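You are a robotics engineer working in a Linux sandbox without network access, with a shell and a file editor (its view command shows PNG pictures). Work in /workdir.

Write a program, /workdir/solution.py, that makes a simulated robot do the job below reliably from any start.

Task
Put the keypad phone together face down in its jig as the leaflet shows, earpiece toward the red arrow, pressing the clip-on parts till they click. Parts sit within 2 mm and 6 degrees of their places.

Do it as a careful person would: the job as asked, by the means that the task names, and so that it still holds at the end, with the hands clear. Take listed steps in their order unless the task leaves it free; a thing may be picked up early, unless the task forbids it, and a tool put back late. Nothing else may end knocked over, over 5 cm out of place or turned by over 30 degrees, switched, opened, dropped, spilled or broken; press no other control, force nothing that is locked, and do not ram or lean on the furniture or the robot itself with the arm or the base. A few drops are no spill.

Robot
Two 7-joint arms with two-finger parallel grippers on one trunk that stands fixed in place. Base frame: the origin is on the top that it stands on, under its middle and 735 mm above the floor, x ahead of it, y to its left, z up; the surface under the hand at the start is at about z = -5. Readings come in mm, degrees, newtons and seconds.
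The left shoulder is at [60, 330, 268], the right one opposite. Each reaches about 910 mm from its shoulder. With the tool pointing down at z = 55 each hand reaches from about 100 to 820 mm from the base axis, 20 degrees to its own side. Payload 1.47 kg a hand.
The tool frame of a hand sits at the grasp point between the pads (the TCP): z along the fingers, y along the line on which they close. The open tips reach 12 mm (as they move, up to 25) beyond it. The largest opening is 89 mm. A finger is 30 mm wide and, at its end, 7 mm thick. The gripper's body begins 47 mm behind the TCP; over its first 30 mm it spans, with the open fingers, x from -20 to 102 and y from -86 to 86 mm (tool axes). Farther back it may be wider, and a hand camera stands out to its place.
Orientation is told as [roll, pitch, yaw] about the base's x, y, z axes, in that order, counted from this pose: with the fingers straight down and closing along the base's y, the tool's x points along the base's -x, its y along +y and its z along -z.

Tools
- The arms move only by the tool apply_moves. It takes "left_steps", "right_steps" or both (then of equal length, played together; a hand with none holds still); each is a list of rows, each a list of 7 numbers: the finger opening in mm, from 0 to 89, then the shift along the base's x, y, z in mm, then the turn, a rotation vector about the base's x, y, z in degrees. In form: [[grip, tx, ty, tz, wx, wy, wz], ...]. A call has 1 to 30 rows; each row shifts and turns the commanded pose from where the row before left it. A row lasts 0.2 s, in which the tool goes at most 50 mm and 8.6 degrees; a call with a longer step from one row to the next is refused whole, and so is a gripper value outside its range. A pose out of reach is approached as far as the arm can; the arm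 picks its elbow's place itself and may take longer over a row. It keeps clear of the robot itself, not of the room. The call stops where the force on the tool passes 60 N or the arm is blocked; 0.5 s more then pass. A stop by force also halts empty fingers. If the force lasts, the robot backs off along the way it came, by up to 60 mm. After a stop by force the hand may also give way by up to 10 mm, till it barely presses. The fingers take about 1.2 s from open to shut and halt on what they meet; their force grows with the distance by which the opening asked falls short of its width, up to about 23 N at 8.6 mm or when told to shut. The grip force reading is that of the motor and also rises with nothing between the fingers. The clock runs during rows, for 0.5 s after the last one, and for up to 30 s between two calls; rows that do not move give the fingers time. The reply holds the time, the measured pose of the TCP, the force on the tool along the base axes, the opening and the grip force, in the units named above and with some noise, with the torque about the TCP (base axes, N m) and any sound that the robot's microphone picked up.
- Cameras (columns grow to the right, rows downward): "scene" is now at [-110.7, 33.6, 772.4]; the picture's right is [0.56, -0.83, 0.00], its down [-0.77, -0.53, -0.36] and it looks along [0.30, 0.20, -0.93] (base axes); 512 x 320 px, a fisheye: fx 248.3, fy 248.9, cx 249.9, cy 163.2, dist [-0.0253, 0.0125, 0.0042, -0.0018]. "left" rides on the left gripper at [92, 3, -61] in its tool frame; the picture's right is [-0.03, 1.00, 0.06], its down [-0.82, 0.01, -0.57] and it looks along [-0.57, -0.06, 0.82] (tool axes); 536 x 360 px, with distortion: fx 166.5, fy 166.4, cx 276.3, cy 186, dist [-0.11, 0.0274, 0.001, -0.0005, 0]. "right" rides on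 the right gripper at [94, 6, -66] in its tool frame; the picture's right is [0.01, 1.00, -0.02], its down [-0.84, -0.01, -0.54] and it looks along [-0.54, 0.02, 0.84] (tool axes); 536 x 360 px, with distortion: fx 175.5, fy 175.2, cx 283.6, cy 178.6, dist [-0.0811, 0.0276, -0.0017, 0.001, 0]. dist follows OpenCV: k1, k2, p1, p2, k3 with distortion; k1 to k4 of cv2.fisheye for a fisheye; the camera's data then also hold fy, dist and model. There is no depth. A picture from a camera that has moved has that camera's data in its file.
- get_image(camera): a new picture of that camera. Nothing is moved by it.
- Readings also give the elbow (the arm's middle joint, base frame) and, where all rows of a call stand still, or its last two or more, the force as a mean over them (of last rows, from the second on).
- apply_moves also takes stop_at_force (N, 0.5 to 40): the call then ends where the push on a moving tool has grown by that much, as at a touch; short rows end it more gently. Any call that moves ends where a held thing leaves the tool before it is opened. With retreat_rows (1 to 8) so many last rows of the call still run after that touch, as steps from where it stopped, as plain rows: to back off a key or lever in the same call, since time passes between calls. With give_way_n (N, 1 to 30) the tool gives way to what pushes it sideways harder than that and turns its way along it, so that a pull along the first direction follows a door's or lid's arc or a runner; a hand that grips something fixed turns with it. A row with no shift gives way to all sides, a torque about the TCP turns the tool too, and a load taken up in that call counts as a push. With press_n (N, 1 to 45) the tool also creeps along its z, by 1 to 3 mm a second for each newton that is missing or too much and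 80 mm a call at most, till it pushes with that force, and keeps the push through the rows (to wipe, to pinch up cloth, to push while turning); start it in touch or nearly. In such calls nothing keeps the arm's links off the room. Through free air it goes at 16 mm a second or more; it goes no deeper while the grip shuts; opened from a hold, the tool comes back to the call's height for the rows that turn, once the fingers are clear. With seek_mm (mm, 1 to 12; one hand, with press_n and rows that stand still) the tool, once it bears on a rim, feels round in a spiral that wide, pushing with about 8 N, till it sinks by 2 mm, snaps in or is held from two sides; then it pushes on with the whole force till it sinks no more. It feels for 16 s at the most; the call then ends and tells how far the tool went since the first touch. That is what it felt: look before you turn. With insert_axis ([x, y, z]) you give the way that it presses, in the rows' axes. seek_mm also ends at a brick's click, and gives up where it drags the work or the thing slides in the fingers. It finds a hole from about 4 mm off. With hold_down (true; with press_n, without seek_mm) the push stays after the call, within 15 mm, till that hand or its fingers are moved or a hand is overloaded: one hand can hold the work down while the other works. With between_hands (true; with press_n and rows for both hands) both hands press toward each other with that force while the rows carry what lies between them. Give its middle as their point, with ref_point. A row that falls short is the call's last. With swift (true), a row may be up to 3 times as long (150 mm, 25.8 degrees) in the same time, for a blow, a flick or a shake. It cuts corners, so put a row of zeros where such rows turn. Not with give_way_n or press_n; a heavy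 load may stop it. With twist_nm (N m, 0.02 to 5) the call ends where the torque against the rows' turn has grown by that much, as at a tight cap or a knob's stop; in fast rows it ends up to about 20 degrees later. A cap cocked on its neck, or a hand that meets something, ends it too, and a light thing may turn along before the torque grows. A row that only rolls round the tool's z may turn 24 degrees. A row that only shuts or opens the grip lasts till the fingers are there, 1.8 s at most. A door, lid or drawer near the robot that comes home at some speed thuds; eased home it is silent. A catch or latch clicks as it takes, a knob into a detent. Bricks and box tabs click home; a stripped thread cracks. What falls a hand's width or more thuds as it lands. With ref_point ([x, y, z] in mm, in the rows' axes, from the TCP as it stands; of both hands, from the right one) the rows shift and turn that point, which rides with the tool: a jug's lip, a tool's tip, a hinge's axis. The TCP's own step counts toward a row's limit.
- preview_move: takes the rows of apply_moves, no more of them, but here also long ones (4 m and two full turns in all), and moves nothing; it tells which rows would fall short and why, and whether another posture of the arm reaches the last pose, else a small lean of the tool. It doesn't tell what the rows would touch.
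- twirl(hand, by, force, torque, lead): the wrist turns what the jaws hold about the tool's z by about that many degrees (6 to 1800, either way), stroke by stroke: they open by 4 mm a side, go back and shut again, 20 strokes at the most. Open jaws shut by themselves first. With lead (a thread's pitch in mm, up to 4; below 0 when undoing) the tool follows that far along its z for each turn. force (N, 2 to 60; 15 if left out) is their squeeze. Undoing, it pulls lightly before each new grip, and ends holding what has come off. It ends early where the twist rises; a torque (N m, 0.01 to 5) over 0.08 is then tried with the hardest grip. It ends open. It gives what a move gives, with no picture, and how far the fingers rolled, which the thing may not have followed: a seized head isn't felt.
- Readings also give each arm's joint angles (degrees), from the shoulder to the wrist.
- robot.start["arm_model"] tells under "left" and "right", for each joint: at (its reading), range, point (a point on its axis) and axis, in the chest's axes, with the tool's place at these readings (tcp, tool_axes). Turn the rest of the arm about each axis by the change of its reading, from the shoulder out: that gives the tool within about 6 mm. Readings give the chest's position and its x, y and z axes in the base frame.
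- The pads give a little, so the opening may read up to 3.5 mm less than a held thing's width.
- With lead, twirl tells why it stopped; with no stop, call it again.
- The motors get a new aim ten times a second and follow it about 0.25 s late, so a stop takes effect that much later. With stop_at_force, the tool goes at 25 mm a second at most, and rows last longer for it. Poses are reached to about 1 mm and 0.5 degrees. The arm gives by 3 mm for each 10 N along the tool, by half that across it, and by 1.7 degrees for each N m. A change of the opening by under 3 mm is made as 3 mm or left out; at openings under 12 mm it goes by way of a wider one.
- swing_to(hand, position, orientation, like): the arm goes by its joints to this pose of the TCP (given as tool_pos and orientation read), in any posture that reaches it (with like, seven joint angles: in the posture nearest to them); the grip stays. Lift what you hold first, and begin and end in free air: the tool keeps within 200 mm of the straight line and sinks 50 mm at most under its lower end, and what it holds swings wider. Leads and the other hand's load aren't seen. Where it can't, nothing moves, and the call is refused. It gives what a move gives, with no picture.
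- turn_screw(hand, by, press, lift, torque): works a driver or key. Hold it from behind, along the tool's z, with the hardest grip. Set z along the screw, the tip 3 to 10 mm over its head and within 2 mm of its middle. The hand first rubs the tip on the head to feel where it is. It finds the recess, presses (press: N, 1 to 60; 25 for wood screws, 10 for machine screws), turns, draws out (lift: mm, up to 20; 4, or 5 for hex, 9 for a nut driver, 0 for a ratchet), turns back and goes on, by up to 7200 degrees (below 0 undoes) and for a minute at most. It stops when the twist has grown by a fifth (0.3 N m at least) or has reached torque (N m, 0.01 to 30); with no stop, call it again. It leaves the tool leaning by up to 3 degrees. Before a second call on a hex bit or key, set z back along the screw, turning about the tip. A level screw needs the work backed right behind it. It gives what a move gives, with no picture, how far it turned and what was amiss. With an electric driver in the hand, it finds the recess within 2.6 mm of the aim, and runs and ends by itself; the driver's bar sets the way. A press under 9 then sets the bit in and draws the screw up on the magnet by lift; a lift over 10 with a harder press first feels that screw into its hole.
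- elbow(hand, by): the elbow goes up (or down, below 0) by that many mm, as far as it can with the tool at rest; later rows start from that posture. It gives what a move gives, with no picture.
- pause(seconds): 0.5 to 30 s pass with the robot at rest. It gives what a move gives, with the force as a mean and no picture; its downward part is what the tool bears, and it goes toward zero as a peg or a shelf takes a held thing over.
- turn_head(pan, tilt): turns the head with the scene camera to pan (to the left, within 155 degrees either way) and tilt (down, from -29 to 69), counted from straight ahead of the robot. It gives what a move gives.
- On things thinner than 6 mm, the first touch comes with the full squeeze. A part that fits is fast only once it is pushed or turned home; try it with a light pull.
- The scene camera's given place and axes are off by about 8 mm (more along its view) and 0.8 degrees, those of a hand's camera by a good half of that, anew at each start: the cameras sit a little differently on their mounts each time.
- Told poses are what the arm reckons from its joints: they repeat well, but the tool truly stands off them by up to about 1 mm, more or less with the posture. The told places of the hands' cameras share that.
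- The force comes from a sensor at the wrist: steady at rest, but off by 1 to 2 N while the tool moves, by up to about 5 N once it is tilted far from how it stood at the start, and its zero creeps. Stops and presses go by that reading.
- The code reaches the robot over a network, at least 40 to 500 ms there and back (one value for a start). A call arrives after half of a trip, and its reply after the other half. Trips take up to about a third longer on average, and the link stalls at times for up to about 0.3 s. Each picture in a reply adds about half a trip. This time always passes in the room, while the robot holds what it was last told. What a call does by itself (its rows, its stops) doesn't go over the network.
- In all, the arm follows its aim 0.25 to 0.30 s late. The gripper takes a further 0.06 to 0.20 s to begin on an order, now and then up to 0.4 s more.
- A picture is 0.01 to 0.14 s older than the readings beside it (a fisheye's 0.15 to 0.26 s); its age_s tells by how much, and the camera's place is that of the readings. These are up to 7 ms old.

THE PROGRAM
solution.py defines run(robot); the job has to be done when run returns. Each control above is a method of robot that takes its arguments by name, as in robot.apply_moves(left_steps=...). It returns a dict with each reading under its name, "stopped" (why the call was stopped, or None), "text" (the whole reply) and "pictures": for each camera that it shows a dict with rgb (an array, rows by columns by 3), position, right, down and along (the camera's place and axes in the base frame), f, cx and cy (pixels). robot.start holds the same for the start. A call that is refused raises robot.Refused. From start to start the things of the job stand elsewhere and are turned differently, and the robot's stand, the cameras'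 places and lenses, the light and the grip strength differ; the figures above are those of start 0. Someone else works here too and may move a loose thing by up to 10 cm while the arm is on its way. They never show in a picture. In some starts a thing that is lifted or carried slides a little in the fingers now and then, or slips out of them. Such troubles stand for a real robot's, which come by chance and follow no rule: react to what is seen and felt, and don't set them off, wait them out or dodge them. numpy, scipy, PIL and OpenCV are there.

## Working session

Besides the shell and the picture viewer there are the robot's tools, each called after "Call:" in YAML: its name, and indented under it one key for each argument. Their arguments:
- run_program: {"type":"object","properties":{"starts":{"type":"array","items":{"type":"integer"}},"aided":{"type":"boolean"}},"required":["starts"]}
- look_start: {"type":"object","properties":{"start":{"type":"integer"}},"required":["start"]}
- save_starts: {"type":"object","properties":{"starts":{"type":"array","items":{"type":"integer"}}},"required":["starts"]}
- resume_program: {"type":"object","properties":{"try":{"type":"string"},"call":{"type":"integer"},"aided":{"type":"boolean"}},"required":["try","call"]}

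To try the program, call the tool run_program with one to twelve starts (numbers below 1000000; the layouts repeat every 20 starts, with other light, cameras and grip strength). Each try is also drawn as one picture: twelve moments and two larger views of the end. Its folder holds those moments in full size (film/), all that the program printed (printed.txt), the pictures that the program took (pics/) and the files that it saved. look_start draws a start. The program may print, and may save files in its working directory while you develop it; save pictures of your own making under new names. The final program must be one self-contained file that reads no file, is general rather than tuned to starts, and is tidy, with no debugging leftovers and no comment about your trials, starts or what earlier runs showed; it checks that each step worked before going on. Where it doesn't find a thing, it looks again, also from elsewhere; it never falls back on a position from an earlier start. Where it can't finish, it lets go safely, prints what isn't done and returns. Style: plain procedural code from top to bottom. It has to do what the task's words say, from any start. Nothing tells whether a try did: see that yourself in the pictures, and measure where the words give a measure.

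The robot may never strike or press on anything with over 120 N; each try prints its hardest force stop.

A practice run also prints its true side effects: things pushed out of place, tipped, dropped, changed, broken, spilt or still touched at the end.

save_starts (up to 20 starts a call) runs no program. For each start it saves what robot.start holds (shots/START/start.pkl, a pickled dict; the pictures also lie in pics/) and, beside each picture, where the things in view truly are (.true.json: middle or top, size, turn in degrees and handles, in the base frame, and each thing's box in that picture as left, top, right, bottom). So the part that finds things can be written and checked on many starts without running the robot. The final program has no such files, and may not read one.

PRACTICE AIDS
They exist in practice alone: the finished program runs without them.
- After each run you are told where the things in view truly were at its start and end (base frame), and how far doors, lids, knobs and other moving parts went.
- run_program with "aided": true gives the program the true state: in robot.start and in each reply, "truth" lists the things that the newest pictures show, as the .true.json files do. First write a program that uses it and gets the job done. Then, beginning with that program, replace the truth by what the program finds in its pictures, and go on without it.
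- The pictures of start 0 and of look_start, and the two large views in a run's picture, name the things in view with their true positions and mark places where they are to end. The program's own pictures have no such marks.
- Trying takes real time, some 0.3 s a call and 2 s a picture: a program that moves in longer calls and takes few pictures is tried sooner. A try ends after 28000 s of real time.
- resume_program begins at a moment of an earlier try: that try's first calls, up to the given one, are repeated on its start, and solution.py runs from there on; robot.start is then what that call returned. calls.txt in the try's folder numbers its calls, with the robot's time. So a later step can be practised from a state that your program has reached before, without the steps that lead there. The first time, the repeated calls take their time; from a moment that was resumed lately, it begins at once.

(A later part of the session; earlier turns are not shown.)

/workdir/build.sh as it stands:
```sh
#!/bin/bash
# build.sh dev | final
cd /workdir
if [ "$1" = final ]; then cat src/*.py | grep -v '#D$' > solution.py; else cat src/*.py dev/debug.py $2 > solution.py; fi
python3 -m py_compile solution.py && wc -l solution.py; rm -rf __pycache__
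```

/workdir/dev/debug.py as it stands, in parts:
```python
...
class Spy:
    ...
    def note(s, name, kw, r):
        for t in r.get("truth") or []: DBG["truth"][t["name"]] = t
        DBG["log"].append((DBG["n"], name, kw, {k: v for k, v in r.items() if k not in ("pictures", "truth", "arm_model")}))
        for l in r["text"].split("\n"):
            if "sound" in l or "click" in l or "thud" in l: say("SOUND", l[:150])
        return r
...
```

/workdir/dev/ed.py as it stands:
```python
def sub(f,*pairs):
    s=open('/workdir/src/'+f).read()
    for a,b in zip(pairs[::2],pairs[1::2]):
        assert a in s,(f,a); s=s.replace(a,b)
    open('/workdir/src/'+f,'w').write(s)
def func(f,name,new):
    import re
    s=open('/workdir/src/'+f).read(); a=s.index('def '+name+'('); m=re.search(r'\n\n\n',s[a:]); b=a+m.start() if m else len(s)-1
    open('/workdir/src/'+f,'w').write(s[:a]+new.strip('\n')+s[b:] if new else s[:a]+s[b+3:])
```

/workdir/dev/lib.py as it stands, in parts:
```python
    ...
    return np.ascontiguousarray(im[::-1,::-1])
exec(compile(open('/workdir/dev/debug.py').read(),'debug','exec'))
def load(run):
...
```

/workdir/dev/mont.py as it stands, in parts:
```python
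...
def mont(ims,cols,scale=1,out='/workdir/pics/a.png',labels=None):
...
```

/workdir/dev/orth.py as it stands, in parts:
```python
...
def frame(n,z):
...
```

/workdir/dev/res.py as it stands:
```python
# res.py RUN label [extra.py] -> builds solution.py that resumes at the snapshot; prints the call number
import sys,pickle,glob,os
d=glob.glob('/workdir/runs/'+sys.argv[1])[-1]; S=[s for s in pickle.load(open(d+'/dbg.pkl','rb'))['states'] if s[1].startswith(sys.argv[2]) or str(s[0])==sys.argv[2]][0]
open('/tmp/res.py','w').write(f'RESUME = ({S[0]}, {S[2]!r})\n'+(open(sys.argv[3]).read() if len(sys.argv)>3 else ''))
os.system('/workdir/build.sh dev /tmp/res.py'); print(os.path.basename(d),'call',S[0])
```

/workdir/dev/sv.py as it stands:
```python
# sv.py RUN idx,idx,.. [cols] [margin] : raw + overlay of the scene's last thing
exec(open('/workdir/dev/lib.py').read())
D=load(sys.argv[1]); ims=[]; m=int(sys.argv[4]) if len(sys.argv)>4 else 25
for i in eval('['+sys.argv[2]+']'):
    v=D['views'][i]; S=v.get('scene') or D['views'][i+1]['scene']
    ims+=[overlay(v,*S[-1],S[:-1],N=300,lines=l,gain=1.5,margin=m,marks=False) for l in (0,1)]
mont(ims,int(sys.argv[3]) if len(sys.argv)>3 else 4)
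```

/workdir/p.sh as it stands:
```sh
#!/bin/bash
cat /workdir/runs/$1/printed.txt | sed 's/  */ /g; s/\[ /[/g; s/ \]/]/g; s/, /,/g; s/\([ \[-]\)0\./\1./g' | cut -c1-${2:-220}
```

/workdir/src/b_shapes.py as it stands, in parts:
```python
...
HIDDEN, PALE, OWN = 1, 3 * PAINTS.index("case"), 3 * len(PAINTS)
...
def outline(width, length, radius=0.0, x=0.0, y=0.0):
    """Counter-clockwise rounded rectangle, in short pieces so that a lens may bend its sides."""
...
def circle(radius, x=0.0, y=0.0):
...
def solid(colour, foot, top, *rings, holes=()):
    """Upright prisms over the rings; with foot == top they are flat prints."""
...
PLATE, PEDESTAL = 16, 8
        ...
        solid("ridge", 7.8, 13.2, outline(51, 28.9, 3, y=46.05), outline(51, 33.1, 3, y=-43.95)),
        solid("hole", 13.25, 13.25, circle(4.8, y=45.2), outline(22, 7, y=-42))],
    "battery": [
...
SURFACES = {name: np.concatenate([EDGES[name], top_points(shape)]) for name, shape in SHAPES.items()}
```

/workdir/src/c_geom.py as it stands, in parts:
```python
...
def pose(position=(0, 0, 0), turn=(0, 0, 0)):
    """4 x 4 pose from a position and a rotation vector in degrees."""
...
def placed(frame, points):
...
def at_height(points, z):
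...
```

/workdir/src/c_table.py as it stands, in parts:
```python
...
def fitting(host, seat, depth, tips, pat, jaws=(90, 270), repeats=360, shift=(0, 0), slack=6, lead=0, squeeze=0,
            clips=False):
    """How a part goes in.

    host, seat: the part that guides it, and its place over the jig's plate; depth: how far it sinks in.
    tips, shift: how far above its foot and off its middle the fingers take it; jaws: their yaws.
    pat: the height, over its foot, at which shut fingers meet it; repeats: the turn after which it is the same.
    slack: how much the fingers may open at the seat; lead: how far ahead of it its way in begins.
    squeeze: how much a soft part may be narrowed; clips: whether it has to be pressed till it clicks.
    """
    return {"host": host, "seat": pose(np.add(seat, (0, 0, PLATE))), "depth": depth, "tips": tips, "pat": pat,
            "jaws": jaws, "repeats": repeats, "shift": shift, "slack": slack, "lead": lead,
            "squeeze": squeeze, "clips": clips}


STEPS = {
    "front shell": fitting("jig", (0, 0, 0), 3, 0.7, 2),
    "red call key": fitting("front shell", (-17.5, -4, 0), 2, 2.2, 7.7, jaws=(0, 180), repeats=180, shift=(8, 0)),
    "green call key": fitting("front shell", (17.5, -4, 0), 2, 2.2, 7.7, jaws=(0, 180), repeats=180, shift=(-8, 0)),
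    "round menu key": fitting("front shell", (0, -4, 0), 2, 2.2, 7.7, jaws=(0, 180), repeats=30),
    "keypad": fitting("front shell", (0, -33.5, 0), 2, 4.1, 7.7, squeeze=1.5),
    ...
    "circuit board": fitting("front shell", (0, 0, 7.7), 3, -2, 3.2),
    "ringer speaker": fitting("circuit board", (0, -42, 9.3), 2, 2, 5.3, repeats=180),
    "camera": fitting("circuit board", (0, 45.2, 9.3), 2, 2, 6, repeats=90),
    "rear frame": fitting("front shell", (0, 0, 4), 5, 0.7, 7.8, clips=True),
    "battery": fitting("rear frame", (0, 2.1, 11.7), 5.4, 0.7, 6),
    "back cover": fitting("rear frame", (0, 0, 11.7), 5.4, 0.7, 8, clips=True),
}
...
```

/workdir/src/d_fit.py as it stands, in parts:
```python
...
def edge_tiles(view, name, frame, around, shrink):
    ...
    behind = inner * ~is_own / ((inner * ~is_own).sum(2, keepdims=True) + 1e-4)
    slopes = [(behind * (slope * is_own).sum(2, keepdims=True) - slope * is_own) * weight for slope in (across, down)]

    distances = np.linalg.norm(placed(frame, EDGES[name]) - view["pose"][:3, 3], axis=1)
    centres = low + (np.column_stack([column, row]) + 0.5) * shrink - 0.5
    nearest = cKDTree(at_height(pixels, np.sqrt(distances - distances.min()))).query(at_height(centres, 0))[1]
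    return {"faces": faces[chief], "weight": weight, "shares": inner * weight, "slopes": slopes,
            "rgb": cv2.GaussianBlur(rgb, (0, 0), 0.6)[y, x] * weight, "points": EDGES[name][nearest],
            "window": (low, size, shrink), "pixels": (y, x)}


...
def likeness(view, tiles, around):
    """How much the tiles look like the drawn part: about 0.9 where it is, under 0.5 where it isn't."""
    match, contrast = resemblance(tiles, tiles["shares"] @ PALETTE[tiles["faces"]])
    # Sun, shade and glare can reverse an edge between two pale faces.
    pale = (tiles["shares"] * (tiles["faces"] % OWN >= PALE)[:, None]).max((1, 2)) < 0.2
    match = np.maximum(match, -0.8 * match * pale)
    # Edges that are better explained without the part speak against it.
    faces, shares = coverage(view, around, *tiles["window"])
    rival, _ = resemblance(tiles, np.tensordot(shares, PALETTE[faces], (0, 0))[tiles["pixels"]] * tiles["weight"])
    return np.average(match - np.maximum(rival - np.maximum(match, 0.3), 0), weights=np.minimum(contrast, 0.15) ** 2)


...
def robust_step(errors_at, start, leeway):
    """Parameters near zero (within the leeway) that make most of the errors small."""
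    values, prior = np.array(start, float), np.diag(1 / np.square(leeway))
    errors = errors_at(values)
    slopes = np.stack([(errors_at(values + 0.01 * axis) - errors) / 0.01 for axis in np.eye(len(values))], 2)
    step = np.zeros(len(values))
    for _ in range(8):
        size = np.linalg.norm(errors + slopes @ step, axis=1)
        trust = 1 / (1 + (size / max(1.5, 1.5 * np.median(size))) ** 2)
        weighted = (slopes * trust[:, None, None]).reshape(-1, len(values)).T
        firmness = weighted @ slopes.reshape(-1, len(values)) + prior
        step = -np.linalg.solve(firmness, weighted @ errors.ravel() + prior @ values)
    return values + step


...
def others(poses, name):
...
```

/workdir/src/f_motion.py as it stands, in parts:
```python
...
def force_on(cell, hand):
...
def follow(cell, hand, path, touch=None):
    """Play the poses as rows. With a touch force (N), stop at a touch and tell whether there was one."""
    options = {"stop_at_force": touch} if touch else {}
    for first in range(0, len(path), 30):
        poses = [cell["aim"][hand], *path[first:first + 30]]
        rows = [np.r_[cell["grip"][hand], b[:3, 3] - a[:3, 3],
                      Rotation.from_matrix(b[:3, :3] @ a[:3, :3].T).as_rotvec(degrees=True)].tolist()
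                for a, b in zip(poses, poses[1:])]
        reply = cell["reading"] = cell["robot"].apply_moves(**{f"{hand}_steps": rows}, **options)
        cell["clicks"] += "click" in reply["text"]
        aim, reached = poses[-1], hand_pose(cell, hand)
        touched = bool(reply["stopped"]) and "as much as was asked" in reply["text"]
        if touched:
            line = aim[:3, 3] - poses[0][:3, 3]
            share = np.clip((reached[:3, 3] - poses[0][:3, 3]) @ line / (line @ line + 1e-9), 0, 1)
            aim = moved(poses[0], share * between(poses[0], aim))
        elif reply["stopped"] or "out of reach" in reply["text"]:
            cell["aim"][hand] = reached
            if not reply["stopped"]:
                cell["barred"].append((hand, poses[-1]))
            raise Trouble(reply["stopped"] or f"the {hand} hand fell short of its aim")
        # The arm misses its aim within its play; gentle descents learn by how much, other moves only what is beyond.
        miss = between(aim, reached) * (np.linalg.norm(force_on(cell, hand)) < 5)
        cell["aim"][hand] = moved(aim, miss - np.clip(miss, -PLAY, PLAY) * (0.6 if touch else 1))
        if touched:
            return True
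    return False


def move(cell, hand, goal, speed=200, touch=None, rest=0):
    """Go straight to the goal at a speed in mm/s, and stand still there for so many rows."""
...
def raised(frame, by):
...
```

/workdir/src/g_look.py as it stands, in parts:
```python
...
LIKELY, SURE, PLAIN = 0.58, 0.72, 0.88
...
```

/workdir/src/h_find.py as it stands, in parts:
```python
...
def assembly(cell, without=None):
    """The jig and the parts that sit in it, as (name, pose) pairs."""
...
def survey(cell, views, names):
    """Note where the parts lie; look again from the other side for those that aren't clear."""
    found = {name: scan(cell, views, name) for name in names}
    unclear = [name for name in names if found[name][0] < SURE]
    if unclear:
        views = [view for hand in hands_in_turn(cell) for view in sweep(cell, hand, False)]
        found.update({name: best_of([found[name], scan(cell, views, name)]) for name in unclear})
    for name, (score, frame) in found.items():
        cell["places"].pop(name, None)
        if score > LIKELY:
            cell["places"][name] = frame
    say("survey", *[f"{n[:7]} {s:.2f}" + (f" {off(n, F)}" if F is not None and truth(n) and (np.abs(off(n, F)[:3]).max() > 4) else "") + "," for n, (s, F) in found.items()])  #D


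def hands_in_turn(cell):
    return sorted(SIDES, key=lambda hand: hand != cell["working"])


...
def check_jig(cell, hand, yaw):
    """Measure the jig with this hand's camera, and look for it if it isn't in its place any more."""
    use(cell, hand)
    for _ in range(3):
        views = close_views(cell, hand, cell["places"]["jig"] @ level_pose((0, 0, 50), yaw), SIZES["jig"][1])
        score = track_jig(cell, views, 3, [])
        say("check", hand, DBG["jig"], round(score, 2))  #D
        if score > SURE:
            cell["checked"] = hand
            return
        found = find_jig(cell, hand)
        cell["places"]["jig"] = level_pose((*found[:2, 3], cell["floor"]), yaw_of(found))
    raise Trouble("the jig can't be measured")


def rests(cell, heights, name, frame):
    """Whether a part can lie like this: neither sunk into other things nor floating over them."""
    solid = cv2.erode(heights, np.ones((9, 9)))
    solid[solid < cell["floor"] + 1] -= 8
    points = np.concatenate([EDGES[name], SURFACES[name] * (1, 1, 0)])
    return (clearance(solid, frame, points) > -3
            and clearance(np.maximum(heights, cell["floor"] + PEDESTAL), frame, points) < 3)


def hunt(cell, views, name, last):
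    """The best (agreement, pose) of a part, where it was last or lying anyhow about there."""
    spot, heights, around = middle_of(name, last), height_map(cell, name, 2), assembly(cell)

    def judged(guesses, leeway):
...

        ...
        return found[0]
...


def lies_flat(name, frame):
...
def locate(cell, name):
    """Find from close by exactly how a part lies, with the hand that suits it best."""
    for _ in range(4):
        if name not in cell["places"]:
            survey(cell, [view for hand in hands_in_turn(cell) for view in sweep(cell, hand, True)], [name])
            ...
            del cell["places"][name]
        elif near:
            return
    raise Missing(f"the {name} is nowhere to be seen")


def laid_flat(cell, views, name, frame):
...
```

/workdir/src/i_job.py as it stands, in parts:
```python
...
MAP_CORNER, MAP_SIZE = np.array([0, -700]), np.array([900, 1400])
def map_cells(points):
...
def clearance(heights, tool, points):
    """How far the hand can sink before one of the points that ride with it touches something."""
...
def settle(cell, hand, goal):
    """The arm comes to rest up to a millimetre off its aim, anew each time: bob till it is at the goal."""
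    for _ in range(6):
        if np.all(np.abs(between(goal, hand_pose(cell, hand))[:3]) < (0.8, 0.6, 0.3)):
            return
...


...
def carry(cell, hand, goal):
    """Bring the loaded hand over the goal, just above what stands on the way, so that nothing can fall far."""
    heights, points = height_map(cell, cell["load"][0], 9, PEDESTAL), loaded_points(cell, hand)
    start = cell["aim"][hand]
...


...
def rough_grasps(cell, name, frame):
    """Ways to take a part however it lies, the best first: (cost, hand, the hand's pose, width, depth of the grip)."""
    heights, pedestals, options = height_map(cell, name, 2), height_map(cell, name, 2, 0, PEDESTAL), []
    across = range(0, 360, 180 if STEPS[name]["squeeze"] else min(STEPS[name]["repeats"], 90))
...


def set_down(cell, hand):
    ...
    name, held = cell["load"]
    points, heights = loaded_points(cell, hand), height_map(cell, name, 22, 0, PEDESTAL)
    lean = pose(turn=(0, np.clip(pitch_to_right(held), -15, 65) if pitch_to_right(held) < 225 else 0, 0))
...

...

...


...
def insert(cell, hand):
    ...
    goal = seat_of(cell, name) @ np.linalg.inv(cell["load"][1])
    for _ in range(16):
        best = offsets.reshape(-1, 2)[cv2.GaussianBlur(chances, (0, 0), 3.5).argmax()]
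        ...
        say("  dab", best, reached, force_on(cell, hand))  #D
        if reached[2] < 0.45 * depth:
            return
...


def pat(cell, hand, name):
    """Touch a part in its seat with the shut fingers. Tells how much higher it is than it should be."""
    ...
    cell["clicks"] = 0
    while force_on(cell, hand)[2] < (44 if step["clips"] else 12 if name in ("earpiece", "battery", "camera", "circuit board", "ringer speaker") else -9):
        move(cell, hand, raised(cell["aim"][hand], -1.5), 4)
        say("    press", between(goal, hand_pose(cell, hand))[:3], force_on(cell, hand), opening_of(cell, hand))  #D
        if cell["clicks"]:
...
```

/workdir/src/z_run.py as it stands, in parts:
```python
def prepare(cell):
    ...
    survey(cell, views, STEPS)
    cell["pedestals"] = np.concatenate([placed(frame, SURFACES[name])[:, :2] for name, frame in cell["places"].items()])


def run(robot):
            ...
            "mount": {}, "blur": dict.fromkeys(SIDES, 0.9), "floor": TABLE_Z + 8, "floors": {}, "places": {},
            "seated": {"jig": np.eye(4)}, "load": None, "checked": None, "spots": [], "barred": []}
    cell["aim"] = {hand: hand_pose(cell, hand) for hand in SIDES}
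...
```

View /workdir/pics/a.png

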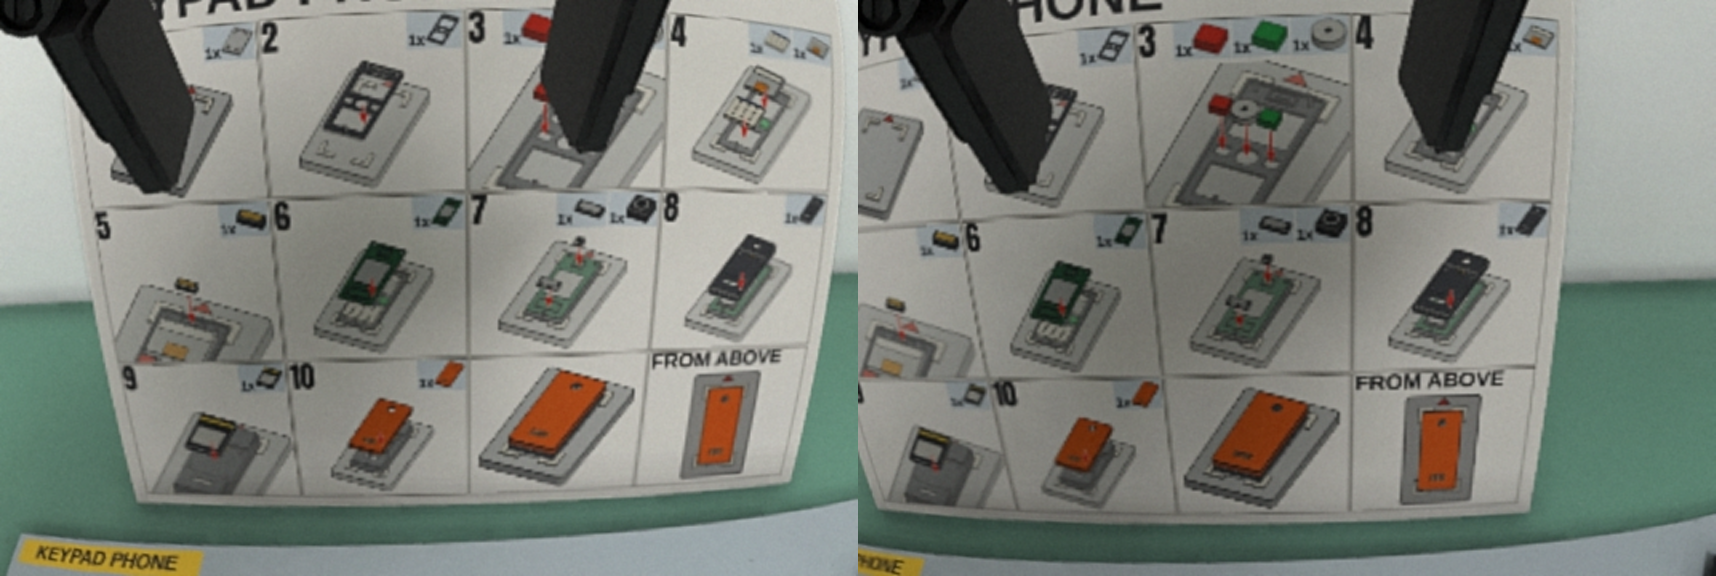

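```bash
cd /workdir && python3 dev/lg.py 018_start24 656 670; cat > /tmp/t.py <<'EOF'
exec(open('/workdir/dev/lib.py').read())
D=load('018_start24')
for i in (15,17,20,21,22,23,25):
    T=D['views'][i]['truth']
    print(i,[(n[:6],T[n]['centre'],T[n]['yaw']) for n in ('phone jig','keypad phone parts board','rear frame','orange back cover') if n in T])
mont([D['views'][i]['rgb'][::-1,::-1] for i in (22,23)],2)
EOF
python3 /tmp/t.py
```

```text
656 l 1 g61 cmd [0.  0.  7.6] got [ 0.2 -0.3  8.1] z 72.8 F [ 0.1 -0.5  0. ] w 60.8 0.1  
657 l 3 g61 cmd [10.7 -7.1  0. ] got [10.6 -6.  -0.2] z 72.6 F [-0.1 -0.2  0.2] w 60.8 0.1  
658 l 3 g61 cmd [ -0.   -0.2 -12.1] got [ -0.5  -0.8 -11.8] z 60.8 F [ 0.1 -0.6  0.2] w 60.8 0.0  
659 l 10 g61 cmd [  0.1  -0.  -23.2] got [  0.6  -0.4 -23.2] z 37.6 F [-0.2 -0.3  0.2] w 60.8 0.0 4 
660 l 2 g61 cmd [ 0.2 -0.   3.1] got [0.2 0.1 3.5] z 41.1 F [-0.1 -0.3 -0.1] w 60.8 0.1  
661 l 2 g61 cmd [ 0.  0. -3.] got [ 0.2  0.2 -2.9] z 38.2 F [ 0.1 -0.5  0.2] w 60.8 0.1 4 
662 l 1 g0 cmd [0. 0. 0.] got [0.  0.  0.1] z 38.3 F [-0.1 -0.3  0.4] w 56.0 25.0  
663 l 2 g0 cmd [0. 0. 0.] got [0. 0. 0.] z 38.3 F [ 0.1 -0.5  0.4] w 56.0 24.9  
664 l 2 g0 cmd [0.  0.  4.3] got [0.  0.1 4.2] z 42.5 F [ 0.1 -0.6 -0.2] w 56.0 25.1 6 
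665 l 17 g0 cmd [ 44.7 198.8  23.3] got [ 44.3 199.4  22.9] z 65.4 F [-0.1 -0.3 -0.1] w 56.0 24.7  
666 l 4 g0 cmd [ 0.  -0.  -7.4] got [ 0.4 -0.3 -3.4] z 62.0 F [-0.2 -0.4  0.9] w 56.0 25.2 4 stopped in row 4 (le
667 l 1 g0 cmd [0. 0. 1.] got [0.  0.2 1. ] z 63.0 F [-0.3 -0.4  0.2] w 56.0 25.1  
669 l 3 g0 cmd [ 0.1 -0.3 -6.3] got [ 1.2 -1.3 -1.8] z 61.2 F [-0.9  1.4 12. ] w 56.0 25.3  
670 l 15 g0 cmd [ 0.   0.  -8.5] got [-0.5 -0.4  0.5] z 61.7 F [ 0.2 -0.7  2. ] w 56.0 25.4 2.5 stopped in row 4 (le
15 [('phone ', [340.0, 13.0, 17.0], -91.0), ('keypad', [344.0, 13.0, 11.0], -91.0), ('rear f', [295.0, -186.0, 22.0], -101.0), ('orange', [297.0, -279.0, 20.0], 88.0)]
17 [('phone ', [340.0, 13.0, 17.0], -91.0), ('keypad', [344.0, 13.0, 11.0], -91.0), ('rear f', [295.0, -186.0, 22.0], -101.0), ('orange', [297.0, -279.0, 20.0], 88.0)]
20 [('phone ', [340.0, 13.0, 17.0], -91.0), ('keypad', [344.0, 13.0, 11.0], -91.0), ('rear f', [295.0, -186.0, 22.0], -101.0), ('orange', [297.0, -279.0, 20.0], 88.0)]
21 [('phone ', [340.0, 13.0, 17.0], -91.0), ('keypad', [344.0, 13.0, 11.0], -91.0), ('rear f', [295.0, -186.0, 22.0], -101.0), ('orange', [297.0, -279.0, 20.0], 88.0)]
22 [('phone ', [340.0, 13.0, 17.0], -91.0), ('keypad', [344.0, 13.0, 11.0], -91.0), ('rear f', [295.0, -186.0, 22.0], -101.0), ('orange', [297.0, -279.0, 20.0], 88.0)]
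23 [('phone ', [343.0, 48.0, 17.0], -91.0), ('keypad', [347.0, 48.0, 11.0], -91.0), ('rear f', [340.0, 14.0, 47.0], -92.0), ('orange', [303.0, -244.0, 20.0], 89.0)]
25 [('phone ', [343.0, 48.0, 17.0], -91.0), ('keypad', [347.0, 48.0, 11.0], -91.0), ('rear f', [343.0, -20.0, 26.0], -102.0), ('orange', [303.0, -244.0, 20.0], 89.0)]
```

View /workdir/pics/a.png

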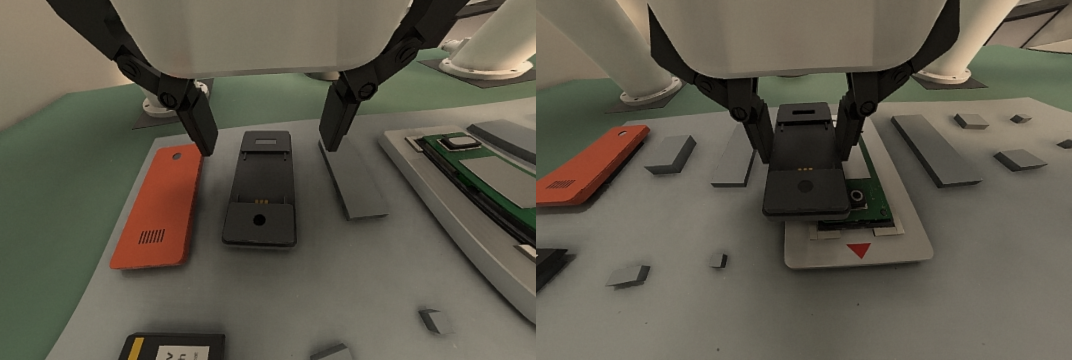

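```bash
cd /workdir && cat > /tmp/t.py <<'EOF'
import pickle,re,collections
D=pickle.load(open('runs/018_start24/dbg.pkl','rb'))
c=collections.Counter()
for n,name,kw,r in D['log']:
    for l in r['text'].split('\n'):
        if not re.match('(left|right)_|time_s|chest|head',l): c[re.sub(r'[-\d.]+','#',l)[:110]]+=1
for k,v in c.most_common(25): print(v,k)
print(D['log'][100][3].keys())
EOF
python3 /tmp/t.py; python3 dev/lg.py 018_start24 543 546;  python3 dev/lg.py 018_start24 568 573
```

```text
300 left joints allow a turn about the tool's z of: [#, #]
281 taken
240 right joints allow a turn about the tool's z of: [#, #]
34 stopped in row # (left hand): the force on the tool changed by as much as was asked; the commanded pose now li
20 stopped in row # (right hand): the force on the tool changed by as much as was asked; the commanded pose now l
1 heard: snap
dict_keys(['stopped', 'text', 'time_s', 'left_tool_pos', 'left_orientation', 'left_force', 'left_torque', 'left_grip_width', 'left_finger_force', 'left_joint angles', 'left_elbow', 'right_tool_pos', 'right_orientation', 'right_force', 'right_torque', 'right_grip_width', 'right_finger_force', 'right_joint angles', 'right_elbow', "right joints allow a turn about the tool's z of", 'chest position', 'chest axes', 'head pan, tilt'])
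543 r 10 g0 cmd [ 0.   0.  -5.5] got [ 0.4  0.2 -2.1] z 60.9 F [ 0.7 -0.1  1.2] w 30.0 25.8 2.5 stopped in row 6 (ri
544 r 3 g0 cmd [ 2.1 -0.3  2.2] got [ 1.4 -0.2  2.2] z 63.1 F [0.1 0.1 0.4] w 30.0 25.9  
545 r 10 g0 cmd [ 0.   0.  -5.5] got [ 0.   0.1 -0.3] z 62.8 F [ 0.3 -0.1  0.5] w 30.0 25.8 2.5 stopped in row 3 (ri
546 r 3 g0 cmd [-1.1  1.   0.3] got [-0.7  0.7  0. ] z 62.8 F [0.3 0.  0.3] w 30.0 26.0  
568 r 14 g0 cmd [  0.  -0. -13.] got [ 0.7  0.1 -7.2] z 64.7 F [0.3 0.  1.5] w 0.0 20.5 4 stopped in row 11 (r
569 r 2 g0 cmd [ 0.   0.  -1.5] got [ 0.2  0.1 -0.3] z 64.4 F [-0.8 -2.1  6.7] w 0.0 19.9  
570 r 2 g0 cmd [ 0.   0.  -1.5] got [ 0.   0.  -0.1] z 64.3 F [-1.1 -1.6  8.8] w 0.0 19.7  
571 r 2 g0 cmd [ 0.   0.  -1.5] got [-0.1 -0.1 -0.9] z 63.4 F [-1.9 -1.8  9.4] w 0.0 19.9  
572 r 2 g0 cmd [ 0.   0.  -1.5] got [ 0.1  0.2 -0.1] z 63.3 F [-3.6 -5.1 16.2] w 0.0 20.0  
573 r 5 g0 cmd [ 0.1 -0.3 13.9] got [-0.8 -1.5  8.9] z 72.2 F [0.3 0.1 0.3] w 0.0 20.4  
```

```bash
cd /workdir && cat > /tmp/e.py <<'EOF'
exec(open('/workdir/dev/ed.py').read())
import pickle
D=pickle.load(open('runs/018_start24/dbg.pkl','rb'))
print([n for n,name,kw,r in D['log'] if 'heard' in r['text']])
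s=open('dev/debug.py').read().replace('if "sound" in l or','if "heard" in l or'); open('dev/debug.py','w').write(s)
sub('f_motion.py','''cell["clicks"] += "click" in reply["text"]''','''cell["clicks"] += "snap" in reply["text"] or "click" in reply["text"]''')
func('i_job.py','height_map','''
def height_map(cell, without, margin, lowest=0, pedestals=False):
    """For each square millimetre, the top of what is known to stand within the margin of it."""
    loose = [pair for pair in others(cell["places"], without) if pair[0] not in cell["seated"]]
    points = np.concatenate([placed(frame, SURFACES[name]) for name, frame in assembly(cell) + loose]
                            + pedestals * list(cell["pedestals"].values()))
    heights = np.full(MAP_SIZE, cell["floor"] + lowest, np.float32)
    np.maximum.at(heights, map_cells(points), points[:, 2])
    return cv2.dilate(heights, np.ones((2 * margin + 1,) * 2))
''')
sub('i_job.py','height_map(cell, name, 2, 0, PEDESTAL)','height_map(cell, name, 2, pedestals=True)',
 'height_map(cell, name, 22, 0, PEDESTAL)','height_map(cell, name, 22, pedestals=True)',
 'height_map(cell, cell["load"][0], 9, PEDESTAL)','height_map(cell, cell["load"][0], 9, PEDESTAL, True)',
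 '''    while force_on(cell, hand)[2] < (44 if step["clips"] else 12 if name in ("earpiece", "battery", "camera", "circuit board", "ringer speaker") else -9):
        move(cell, hand, raised(cell["aim"][hand], -1.5), 4)
''','''    while force_on(cell, hand)[2] < (44 if name != "keypad" else -9):
        move(cell, hand, pose((*0.15 * force_on(cell, hand)[:2], -1.5)) @ cell["aim"][hand], 4)
''','''        if reached[2] < 0.45 * depth:''','''        if reached[2] < 0.45 * depth + 1.5 * STEPS[name]["clips"]:''','for _ in range(16):','for _ in range(8):')
sub('h_find.py','''        if score > LIKELY:
            cell["places"][name] = frame
    say''','''        if score > LIKELY:
            cell["places"][name] = frame
            cell["pedestals"].setdefault(name, pedestal_under(cell, name))
    say''','''def hands_in_turn(cell):''','''def pedestal_under(cell, name):
    points = placed(cell["places"][name], SURFACES[name] * 0.85)
    return at_height(points[:, :2], cell["floor"] + PEDESTAL + STEPS[name]["hollow"])


def hands_in_turn(cell):''','''        elif near:
            return
''','''        elif near:
            if abs(frame[2, 3] - cell["floor"] - PEDESTAL) < 1.5 and lies_flat(name, frame):
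                cell["pedestals"][name] = pedestal_under(cell, name)
            return
''')
sub('z_run.py','''    cell["pedestals"] = np.concatenate([placed(frame, SURFACES[name])[:, :2] for name, frame in cell["places"].items()])\n''','','''"spots": [], "barred": []}''','''"spots": [], "barred": [], "pedestals": {}}''')
sub('c_table.py','''            clips=False):''','''            hollow=0, clips=False):''','''"squeeze": squeeze, "clips": clips}''','''"squeeze": squeeze, "hollow": hollow, "clips": clips}''',
'''    squeeze: how much a soft part may be narrowed; clips: whether it has to be pressed till it clicks.''','''    squeeze: how much a soft part may be narrowed; hollow: how far its pedestal may reach up into it.
    clips: whether it has to be pressed till it clicks.''',
'(0, -42, 9.3), 2, 2, 5.3, repeats=180)','(0, -42, 9.6), 2, 2.2, 5.3, repeats=180, clips=True)','(0, 45.2, 9.3), 2, 2, 6, repeats=90)','(0, 45.2, 9.6), 2, 2.2, 5.4, repeats=90, clips=True)',
'7.8, clips=True','7.8, hollow=8, clips=True','0.7, 8, clips=True','0.7, 8, hollow=7, clips=True')
sub('i_job.py','''    for _ in range(6):
        try:''','''    for _ in range(4):
        try:''')
sub('h_find.py','''    for _ in range(4):
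        if name not in''','''    for _ in range(3):
        if name not in''')
EOF
python3 /tmp/e.py; cat > /tmp/x.py <<'EOF'
_resume = resume
def resume(cell):
    r = _resume(cell)
    if not isinstance(cell["pedestals"], dict): cell["pedestals"] = {"old": at_height(cell["pedestals"], cell["floor"] + 8)}
    if "ringer speaker" not in cell["seated"]: pat(cell, "right", "circuit board")
    return r
EOF
python3 dev/res.py 018_start24 507 /tmp/x.py
```

```text
[571]
1442 solution.py
018_start24 call 507
```

Call:
resume_program:
  try: "018_start24"
  call: 507
  aided: true

```text
start 24: the program ran to its end; ended at 1551 s after 345 calls; force stops 0; side effects: the hand isn't clear of kp speaker; picture: runs/019_start24/film.png
truly, at the start (base frame, mm): front shell middle [275.0, 137.0, 21.0], turned 96.0 degrees; display middle [226.0, 223.0, 19.0], turned -93.0 degrees; keypad middle [301.0, 227.0, 19.0], turned -82.0 degrees; round menu key middle [223.0, 294.0, 19.0], turned -87.0 degrees; green call key middle [278.0, 297.0, 19.0], turned -87.0 degrees; red call key middle [333.0, 299.0, 19.0], turned -87.0 degrees; earpiece middle [364.0, 232.0, 18.0], turned 103.0 degrees; green circuit board middle [279.0, -86.0, 17.0], turned 78.0 degrees; camera middle [398.0, -81.0, 19.0], turned 111.0 degrees; ringer speaker middle [415.0, -146.0, 18.0], turned -113.0 degrees; rear frame middle [284.0, -179.0, 22.0], turned -97.0 degrees; small battery middle [412.0, -239.0, 19.0], turned 177.0 degrees; orange back cover middle [292.0, -271.0, 20.0], turned 92.0 degrees; keypad phone leaflet middle [589.0, 36.0, 129.0], turned -89.0 degrees; phone jig middle [315.0, 23.0, 17.0], turned -87.0 degrees; keypad phone parts board middle [320.0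, 23.0, 11.0], turned -87.0 degrees
truly, at the end (base frame, mm): front shell middle [341.0, 14.0, 29.0], turned -91.0 degrees; green circuit board middle [340.0, 14.0, 33.0], turned -91.0 degrees; camera middle [385.0, 13.0, 37.0], turned -91.0 degrees; ringer speaker middle [298.0, 15.0, 36.0], turned 88.0 degrees; rear frame middle [341.0, 14.0, 36.0], turned -91.0 degrees; small battery middle [419.0, -255.0, 19.0], turned 173.0 degrees; orange back cover middle [297.0, -279.0, 20.0], turned 88.0 degrees; phone jig middle [340.0, 13.0, 17.0], turned -91.0 degrees; keypad phone parts board middle [344.0, 13.0, 11.0], turned -91.0 degrees; keypad phone leaflet middle [593.0, 35.0, 129.0], turned -90.0 degrees
                                                                                                                                                                                                                                                                                                                                                                                                                                                                                                                                                                                                                                                                                                                                                                                                                                                                                                                                                                                                                                                                                                                                                                                                                                                                                                                                                                                                                                                                                                                                                                                                                                                                                                                                         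                                                                                                                                                                                                                                                                                                                                                                                                                                                                                                                                                                                                                                                                                                                                                                                                                                real 894 cpu 262 views 119
```

```bash
cd /workdir && ./p.sh 019_start24 | head -130
```

```text
[511 v-1] pat [-.54 .02 .44] [.6 .1 1.1]
[512 v-1] press [-.24 .13 .34] [-.3 -1.2 6.2] .0
[513 v-1] press [-.34 .13 .24] [-1.2 -2.2 9.] .0
[514 v-1] press [-.44 .13 .14] [-1.9 -2.5 13.5] .0
[515 v-1] press [-.54 .22 .04] [-2.7 -3.6 16.3] .0
[516 v-1] press [-.54 .22 .04] [-2.5 -2.9 17.9] .0
[517 v-1] press [-.64 .22 -.06] [-3.4 -2.9 22.5] .0
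[518 v-1] press [-.74 .22 -.06] [-2.5 -4.4 24.8] .0
[519 v-1] press [-.95 .31 -.36] [-3.2 -4.4 29.] .0
[520 v-1] press [-1.05 .31 -.36] [-3.2 -3.5 30.8] .0
[521 v-1] press [-1.14 .2 -.36] [-2.4 -4. 34.7] .0
[522 v-1] press [-1.14 .2 -.36] [-2.3 -2.9 36.4] .0
[523 v-1] press [-1.34 .2 -.46] [-3.8 -5. 41.8] .0
[524 v-1] press [-1.44 .19 -.46] [-3.7 -4.1 43.5] .0
[525 v-1] press [-1.44 .09 -.56] [-2.6 -4.3 47.6] .0
[526 v-1] == ringer speaker
[532 v1] near .15 [-10.9 5.5 2.1 177.5 5.9 .]
[532 v1] locate ringer speaker right .96 [-.6 -.7 1.1 -179.3 2.1 .] foot 8.58 
[536 v3] locate ringer speaker right .95 [-.4 -1. .6 -179.2 1.3 .] foot 8.05 
[548 v3] grip right opening 30.0 26.3 [.5 -.36 .1 -.1 .4 .01] [.2 . .7]
[552 v4] sight jig [-.14 -.76 .16] [.28 .11 -.47] .9 held [-.32 -.19 .03 .16 -. .] .73 [.6 .2 .1 -179.9 .1 1.]
[554 v4] dab [. .] [.44 -.41 1.53 .1 .06 .1] [.7 -.2 .9]
[560 v6] locate ringer speaker right .9 [.3 .2 .9 -180. .4 .] foot 27.3 jig [.2 -.45 -.01] [.08 .08 -.19]
[560 v6] sits? [-.26 .13 1.7 -. -. -.42]
[563 v6] pat [-.81 .6 1.74] [.3 . 1.3]
[564 v6] press [-1.12 .89 1.44] [-.5 -.8 5.6] .0
[565 v6] SOUND heard: snap
[565 v6] press [-1.22 .78 .44] [-.7 -1. 6.4] .0
[566 v6] == camera
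[572 v8] near .13 [-4.7 6. -3.2 -170.2 1. .]
[572 v8] locate camera right .94 [-.3 .1 -.1 -90.8 2.4 .] foot 8.14 
[578 v10] check left jig [-.27 .03 .08] [.15 -.22 -.17] .81
[582 v12] locate camera left .97 [-.9 .2 .1 .1 2.5 .] foot 8.43 
[594 v12] grip left opening 12.0 25.5 [.07 -.16 -.02 -.1 .1 -.04] [-.1 -.1 .5]
[598 v13] sight jig [-.1 -.1 .05] [.16 -.23 -.18] .69 held [. -.51 .13 .17 -.03 -.] .8 [-1.2 -. . -.6 .2 1.]
[600 v13] dab [. .] [-.36 .16 1.34 .13 .17 .18] [.2 -.2 1.1]
[606 v15] locate camera left .89 [-.1 -.7 .6 -.5 3.2 .] foot 27.87 jig [.14 .62 -.1] [.28 -.26 -.28]
[606 v15] sits? [-.01 .17 2.27 -. -. -.5]
[609 v15] pat [-.45 -.27 2.04] [.2 -.3 1.2]
[610 v15] press [-.47 .23 1.84] [.3 . 5.1] .0
[611 v15] press [-.55 -.37 1.64] [-1. . 7.4] .0
[612 v15] press [-.65 -.58 1.54] [-.9 1.3 9.6] .0
[613 v15] press [-.75 -.58 1.44] [-1.5 1.2 14.] .0
[614 v15] press [-.75 -.58 1.34] [-2.2 1.8 16.4] .0
[615 v15] SOUND heard: snap
[615 v15] press [-.54 -.77 .34] [-3.2 2.3 18.9] .0
[616 v15] == rear frame
[622 v17] locate rear frame left .76 [-.1 .3 .9 -.1 .3 .] foot 8.62 
[628 v17] grip left opening 56.0 25.4 [-.13 -.28 .16 . -. -.01] [. -.2 .8]
[632 v18] sight jig [-.17 -.05 .03] [.28 -.26 -.28] .74 held [-.21 -.48 .28 -.09 -.05 -.09] .69 [-.7 .2 .3 . .2 .]
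[634 v18] dab [. .] [-.07 -.72 2.17 .05 -.2 .04] [.1 -.4 .8]
[640 v20] near .55 [-.8 -.2 .9 -.6 .1 .]
[640 v20] locate rear frame left .55 [-.8 -.2 .8 -.6 .2 .] foot 22.5 jig [-.04 .21 -.1] [.28 -.26 -.28]
[644 v22] near .53 [-.7 -.1 .6 -.6 .1 .]
[644 v22] locate rear frame left .53 [-.8 -.1 .6 -.6 .1 .] foot 22.3 jig [. -.03 .07] [.28 -.26 -.28]
[658 v28] survey rear fr .97 [5.6 -3.4 -13.5 -.4 .7 .],
[662 v30] check right jig [-.06 .47 -.14] [.31 -.35 -.27] .85
[666 v32] near .0 [-2. 1.6 -13.5 -3.4 .7 .]
[666 v32] locate rear frame right .55 [1.7 -.1 1.6 -.5 1.5 .] foot 23.22 jig [.15 .12 -.02] [.38 -.27 -.32]
[670 v34] near .54 [-.4 -.1 .7 -.6 .3 .]
[670 v34] locate rear frame right .54 [-.4 -.1 .7 -.6 .3 .] foot 22.32 jig [-.01 -.16 .1] [.38 -.27 -.32]
[684 v40] survey rear fr .92 [5.3 -3.4 -13.5 -1.9 .1 .],
[688 v42] check left jig [-.02 -.3 -.03] [.32 -.31 -.29] .86
[692 v44] near .61 [-1. 2.9 -10. -.2 3. .]
[692 v44] locate rear frame left .61 [-1. 2.9 -10. -.2 3. .] foot 11.77 jig [-.11 .42 .] [.32 -.27 -.28]
[696 v46] near .5 [-.3 -.3 -.3 -1. 1.4 .]
[696 v46] locate rear frame left .53 [-.5 -. .6 -.6 .2 .] foot 22.36 jig [-.08 -.28 .06] [.31 -.28 -.29]
rear frame: the rear frame is nowhere to be seen
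[710 v52] survey rear fr .99 [5.7 -1.6 -13.6 -.7 . .],
[714 v54] check right jig [.34 .4 -.17] [.3 -.35 -.28] .85
[718 v56] near .0 [-1.8 .9 -13.6 -3.7 . .]
[718 v56] locate rear frame right .55 [-.3 -.2 .7 -.7 .4 .] foot 22.32 jig [-.05 .12 .04] [.33 -.28 -.31]
[722 v58] near .54 [-.3 -.3 .8 -.6 .4 .]
[722 v58] locate rear frame right .54 [-.3 -.3 .8 -.6 .4 .] foot 22.41 jig [.06 -.17 .1] [.33 -.28 -.31]
[736 v64] survey rear fr .98 [6.5 -2.9 -13.5 -.8 .1 .],
[740 v66] check left jig [-.3 -.22 -.] [.29 -.25 -.29] .87
[744 v68] near .45 [-.9 1.7 -6.2 .2 3.6 .]
[744 v68] locate rear frame left .55 [2. -.6 2.6 -.7 .4 .] foot 24.35 jig [.02 .03 -.02] [.25 -.21 -.25]
[748 v70] near .53 [-.6 -.1 .7 -.7 .2 .]
[748 v70] locate rear frame left .53 [-.6 -.1 .7 -.7 .2 .] foot 22.43 jig [-.08 -.12 .07] [.25 -.21 -.25]
[762 v76] survey rear fr .96 [5.6 -2.4 -13.5 -1. . .],
[766 v78] check right jig [.16 .28 -.16] [.26 -.27 -.23] .84
[770 v80] near .0 [-4.5 2.7 -13.5 -1. . .]
[770 v80] locate rear frame right .52 [2. -.9 3.1 -.8 .8 .] foot 24.69 jig [.13 -.04 -.05] [.29 -.24 -.27]
[774 v82] near .55 [-.3 -.2 .8 -.6 .4 .]
[774 v82] locate rear frame right .56 [-.3 -.2 .8 -.6 .4 .] foot 22.38 jig [.03 .2 .16] [.29 -.24 -.27]
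rear frame: the rear frame is nowhere to be seen
[788 v88] survey rear fr .94 [5.7 -2.3 -13.4 -.3 .1 .],
[792 v90] check left jig [-.27 -.34 -.02] [.25 -.22 -.23] .87
[796 v92] near .0 [-1.8 -2.3 -13.4 -.3 .1 .]
[796 v92] locate rear frame left .55 [-.6 -.3 .8 -.6 . .] foot 22.49 jig [.17 -.07 -.04] [.23 -.17 -.22]
[800 v94] near .52 [-.6 -.2 .7 -.7 . .]
[800 v94] locate rear frame left .52 [-.6 -.2 .7 -.7 . .] foot 22.38 jig [-.1 -.15 .04] [.23 -.17 -.22]
[814 v100] survey rear fr .99 [5.7 -2.4 -13.4 -.5 .1 .],
[818 v102] check right jig [.14 .47 -.02] [.25 -.23 -.22] .85
[822 v104] near .0 [-1.8 .1 -13.4 -3.5 .1 .]
[822 v104] locate rear frame right .55 [-.4 -.1 .7 -.7 .4 .] foot 22.31 jig [-.01 .02 -.03] [.26 -.11 -.24]
[826 v106] near .55 [-.4 -.2 .7 -.6 .4 .]
[826 v106] locate rear frame right .55 [-.4 -.2 .8 -.6 .4 .] foot 22.39 jig [.09 -.09 .08] [.26 -.11 -.24]
[840 v112] survey rear fr .92 [5.4 -1.6 -13.5 -.9 .1 .],
[844 v114] check left jig [-.3 -.51 -.02] [.23 -.07 -.21] .85
[848 v116] near .45 [.2 1.9 -7.9 -.7 3.4 .]
[848 v116] locate rear frame left .57 [-.8 -.1 .5 -.7 .2 .] foot 22.22 jig [.08 .2 -.03] [.23 -.04 -.21]
[852 v118] near .54 [-.6 -.2 .7 -.6 .3 .]
[852 v118] locate rear frame left .54 [-.5 -.2 .7 -.6 .3 .] foot 22.45 jig [.1 -.07 .11] [.23 -.04 -.21]
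rear frame: the rear frame is nowhere to be seen
Traceback (most recent call last):
 File "solution.py",line 1428,in run
 try: _run(Spy(robot))
 File "solution.py",line 1383,in run
 if resume(cell): return assemble(cell) #D
 File "solution.py",line 1391,in assemble
 mount_part(cell,name)
 File "solution.py",line 1362,in mount_part
 raise Trouble(f"the {name} isn't in its seat")
<run_path>.Trouble: the rear frame isn't in its seat
 real 894 cpu 262 views 119
```

```bash
cd /workdir && sed -i 's/N=300/N=int(os.environ.get("N",300))/; s/gain=1.5/gain=float(os.environ.get("G",1.5))/' dev/sv.py; N=450 G=2.2 python3 dev/sv.py 019_start24 19,20,21,22 4 12
```

```text
(no output)
```

View /workdir/pics/a.png

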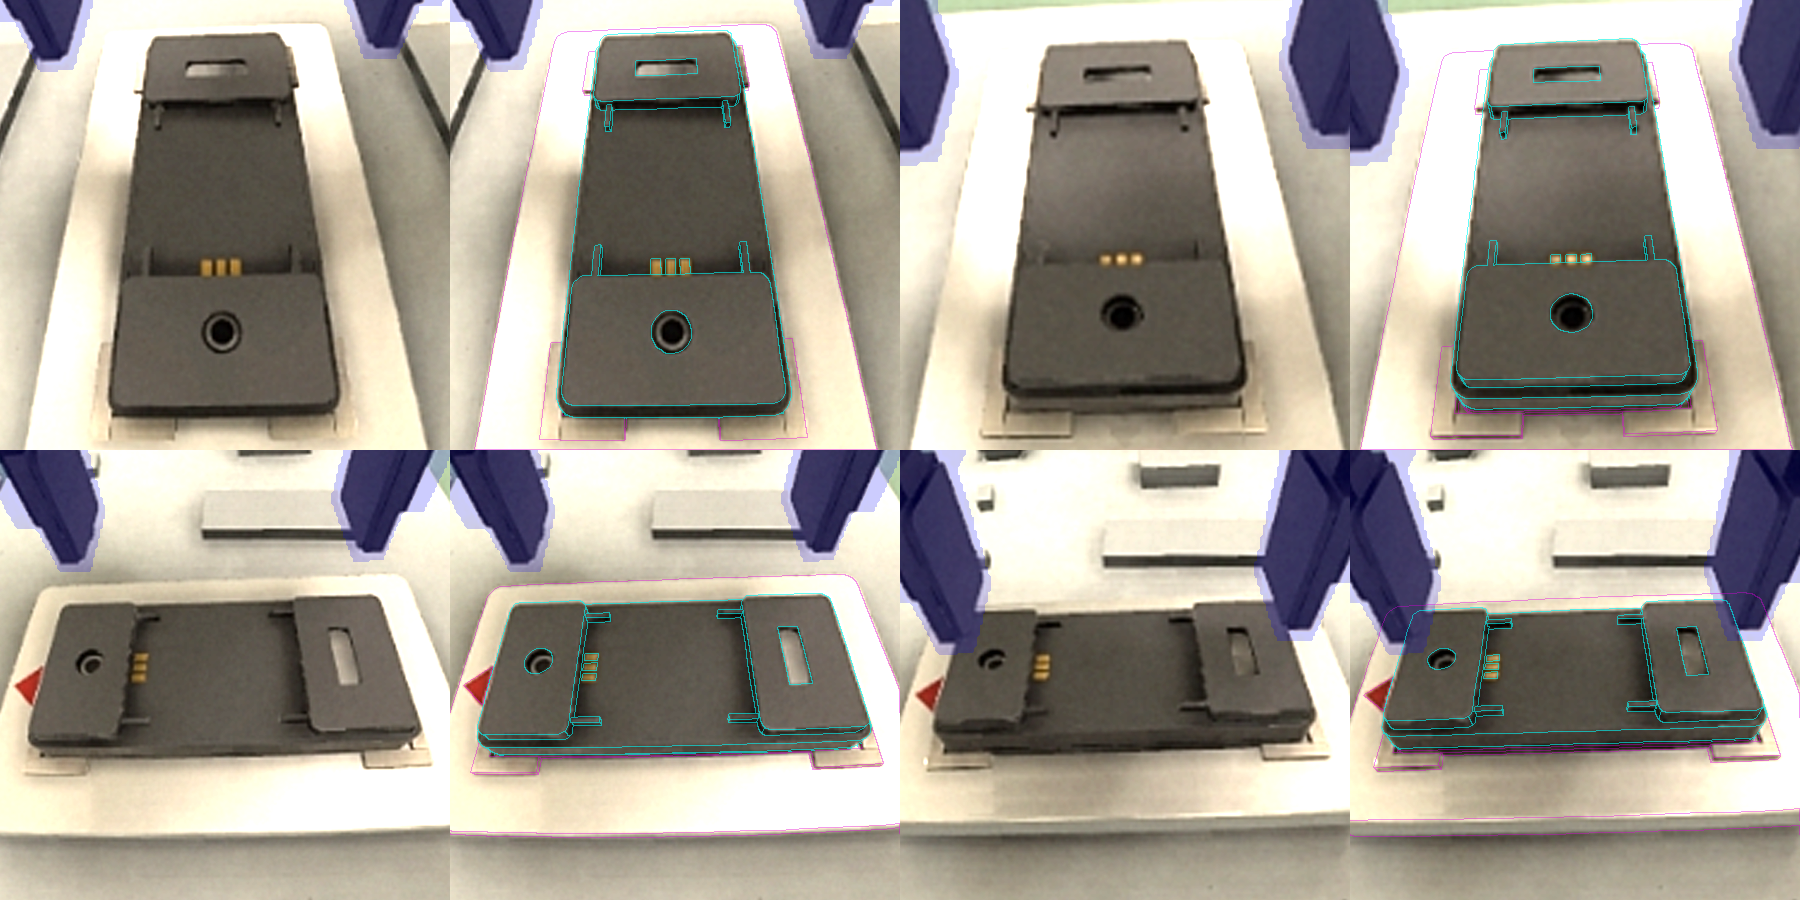

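```bash
cd /workdir && cat > /tmp/e.py <<'EOF'
exec(open('/workdir/dev/ed.py').read())
sub('b_shapes.py','''        solid("hole", 13.25, 13.25, circle(4.8, y=45.2), outline(22, 7, y=-42))],''','''        solid("hole", 13.25, 13.25, circle(4.8, y=45.2)),
        solid("board", 13.25, 13.25, outline(21, 5, y=-42))],''')
sub('d_fit.py','''"window": (low, size, shrink), "pixels": (y, x)}''','''"window": (low, size, shrink), "pixels": (y, x),
            "shown": own.sum() / (own.sum() + shares[faces == HIDDEN].sum())}''',
'''    return np.average(match - np.maximum(rival - np.maximum(match, 0.3), 0), weights=np.minimum(contrast, 0.15) ** 2)''',
'''    match -= np.maximum(rival - np.maximum(match, 0.3), 0)
    return np.average(match, weights=np.minimum(contrast, 0.15) ** 2) * min(1, 0.4 + tiles["shown"])''')
sub('h_find.py','clearance(solid, frame, points) > -3\n','clearance(solid, frame, points) > -3 - 2 * STEPS[name]["hollow"]\n')
EOF
python3 /tmp/e.py; python3 dev/res.py 019_start24 710 2>&1 | tail -1;  python3 - <<'EOF'
import pickle
print([s[:2] for s in pickle.load(open('/workdir/runs/019_start24/dbg.pkl','rb'))['states']])
EOF
```

```text
IndexError: list index out of range
[(526, 'ringer speaker'), (556, 'ringer speaker'), (566, 'camera'), (602, 'camera'), (616, 'rear frame'), (636, 'rear frame'), (696, 'rear frame'), (774, 'rear frame')]
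```

```bash
cd /workdir && python3 dev/res.py 019_start24 636
```

```text
1439 solution.py
019_start24 call 636
```

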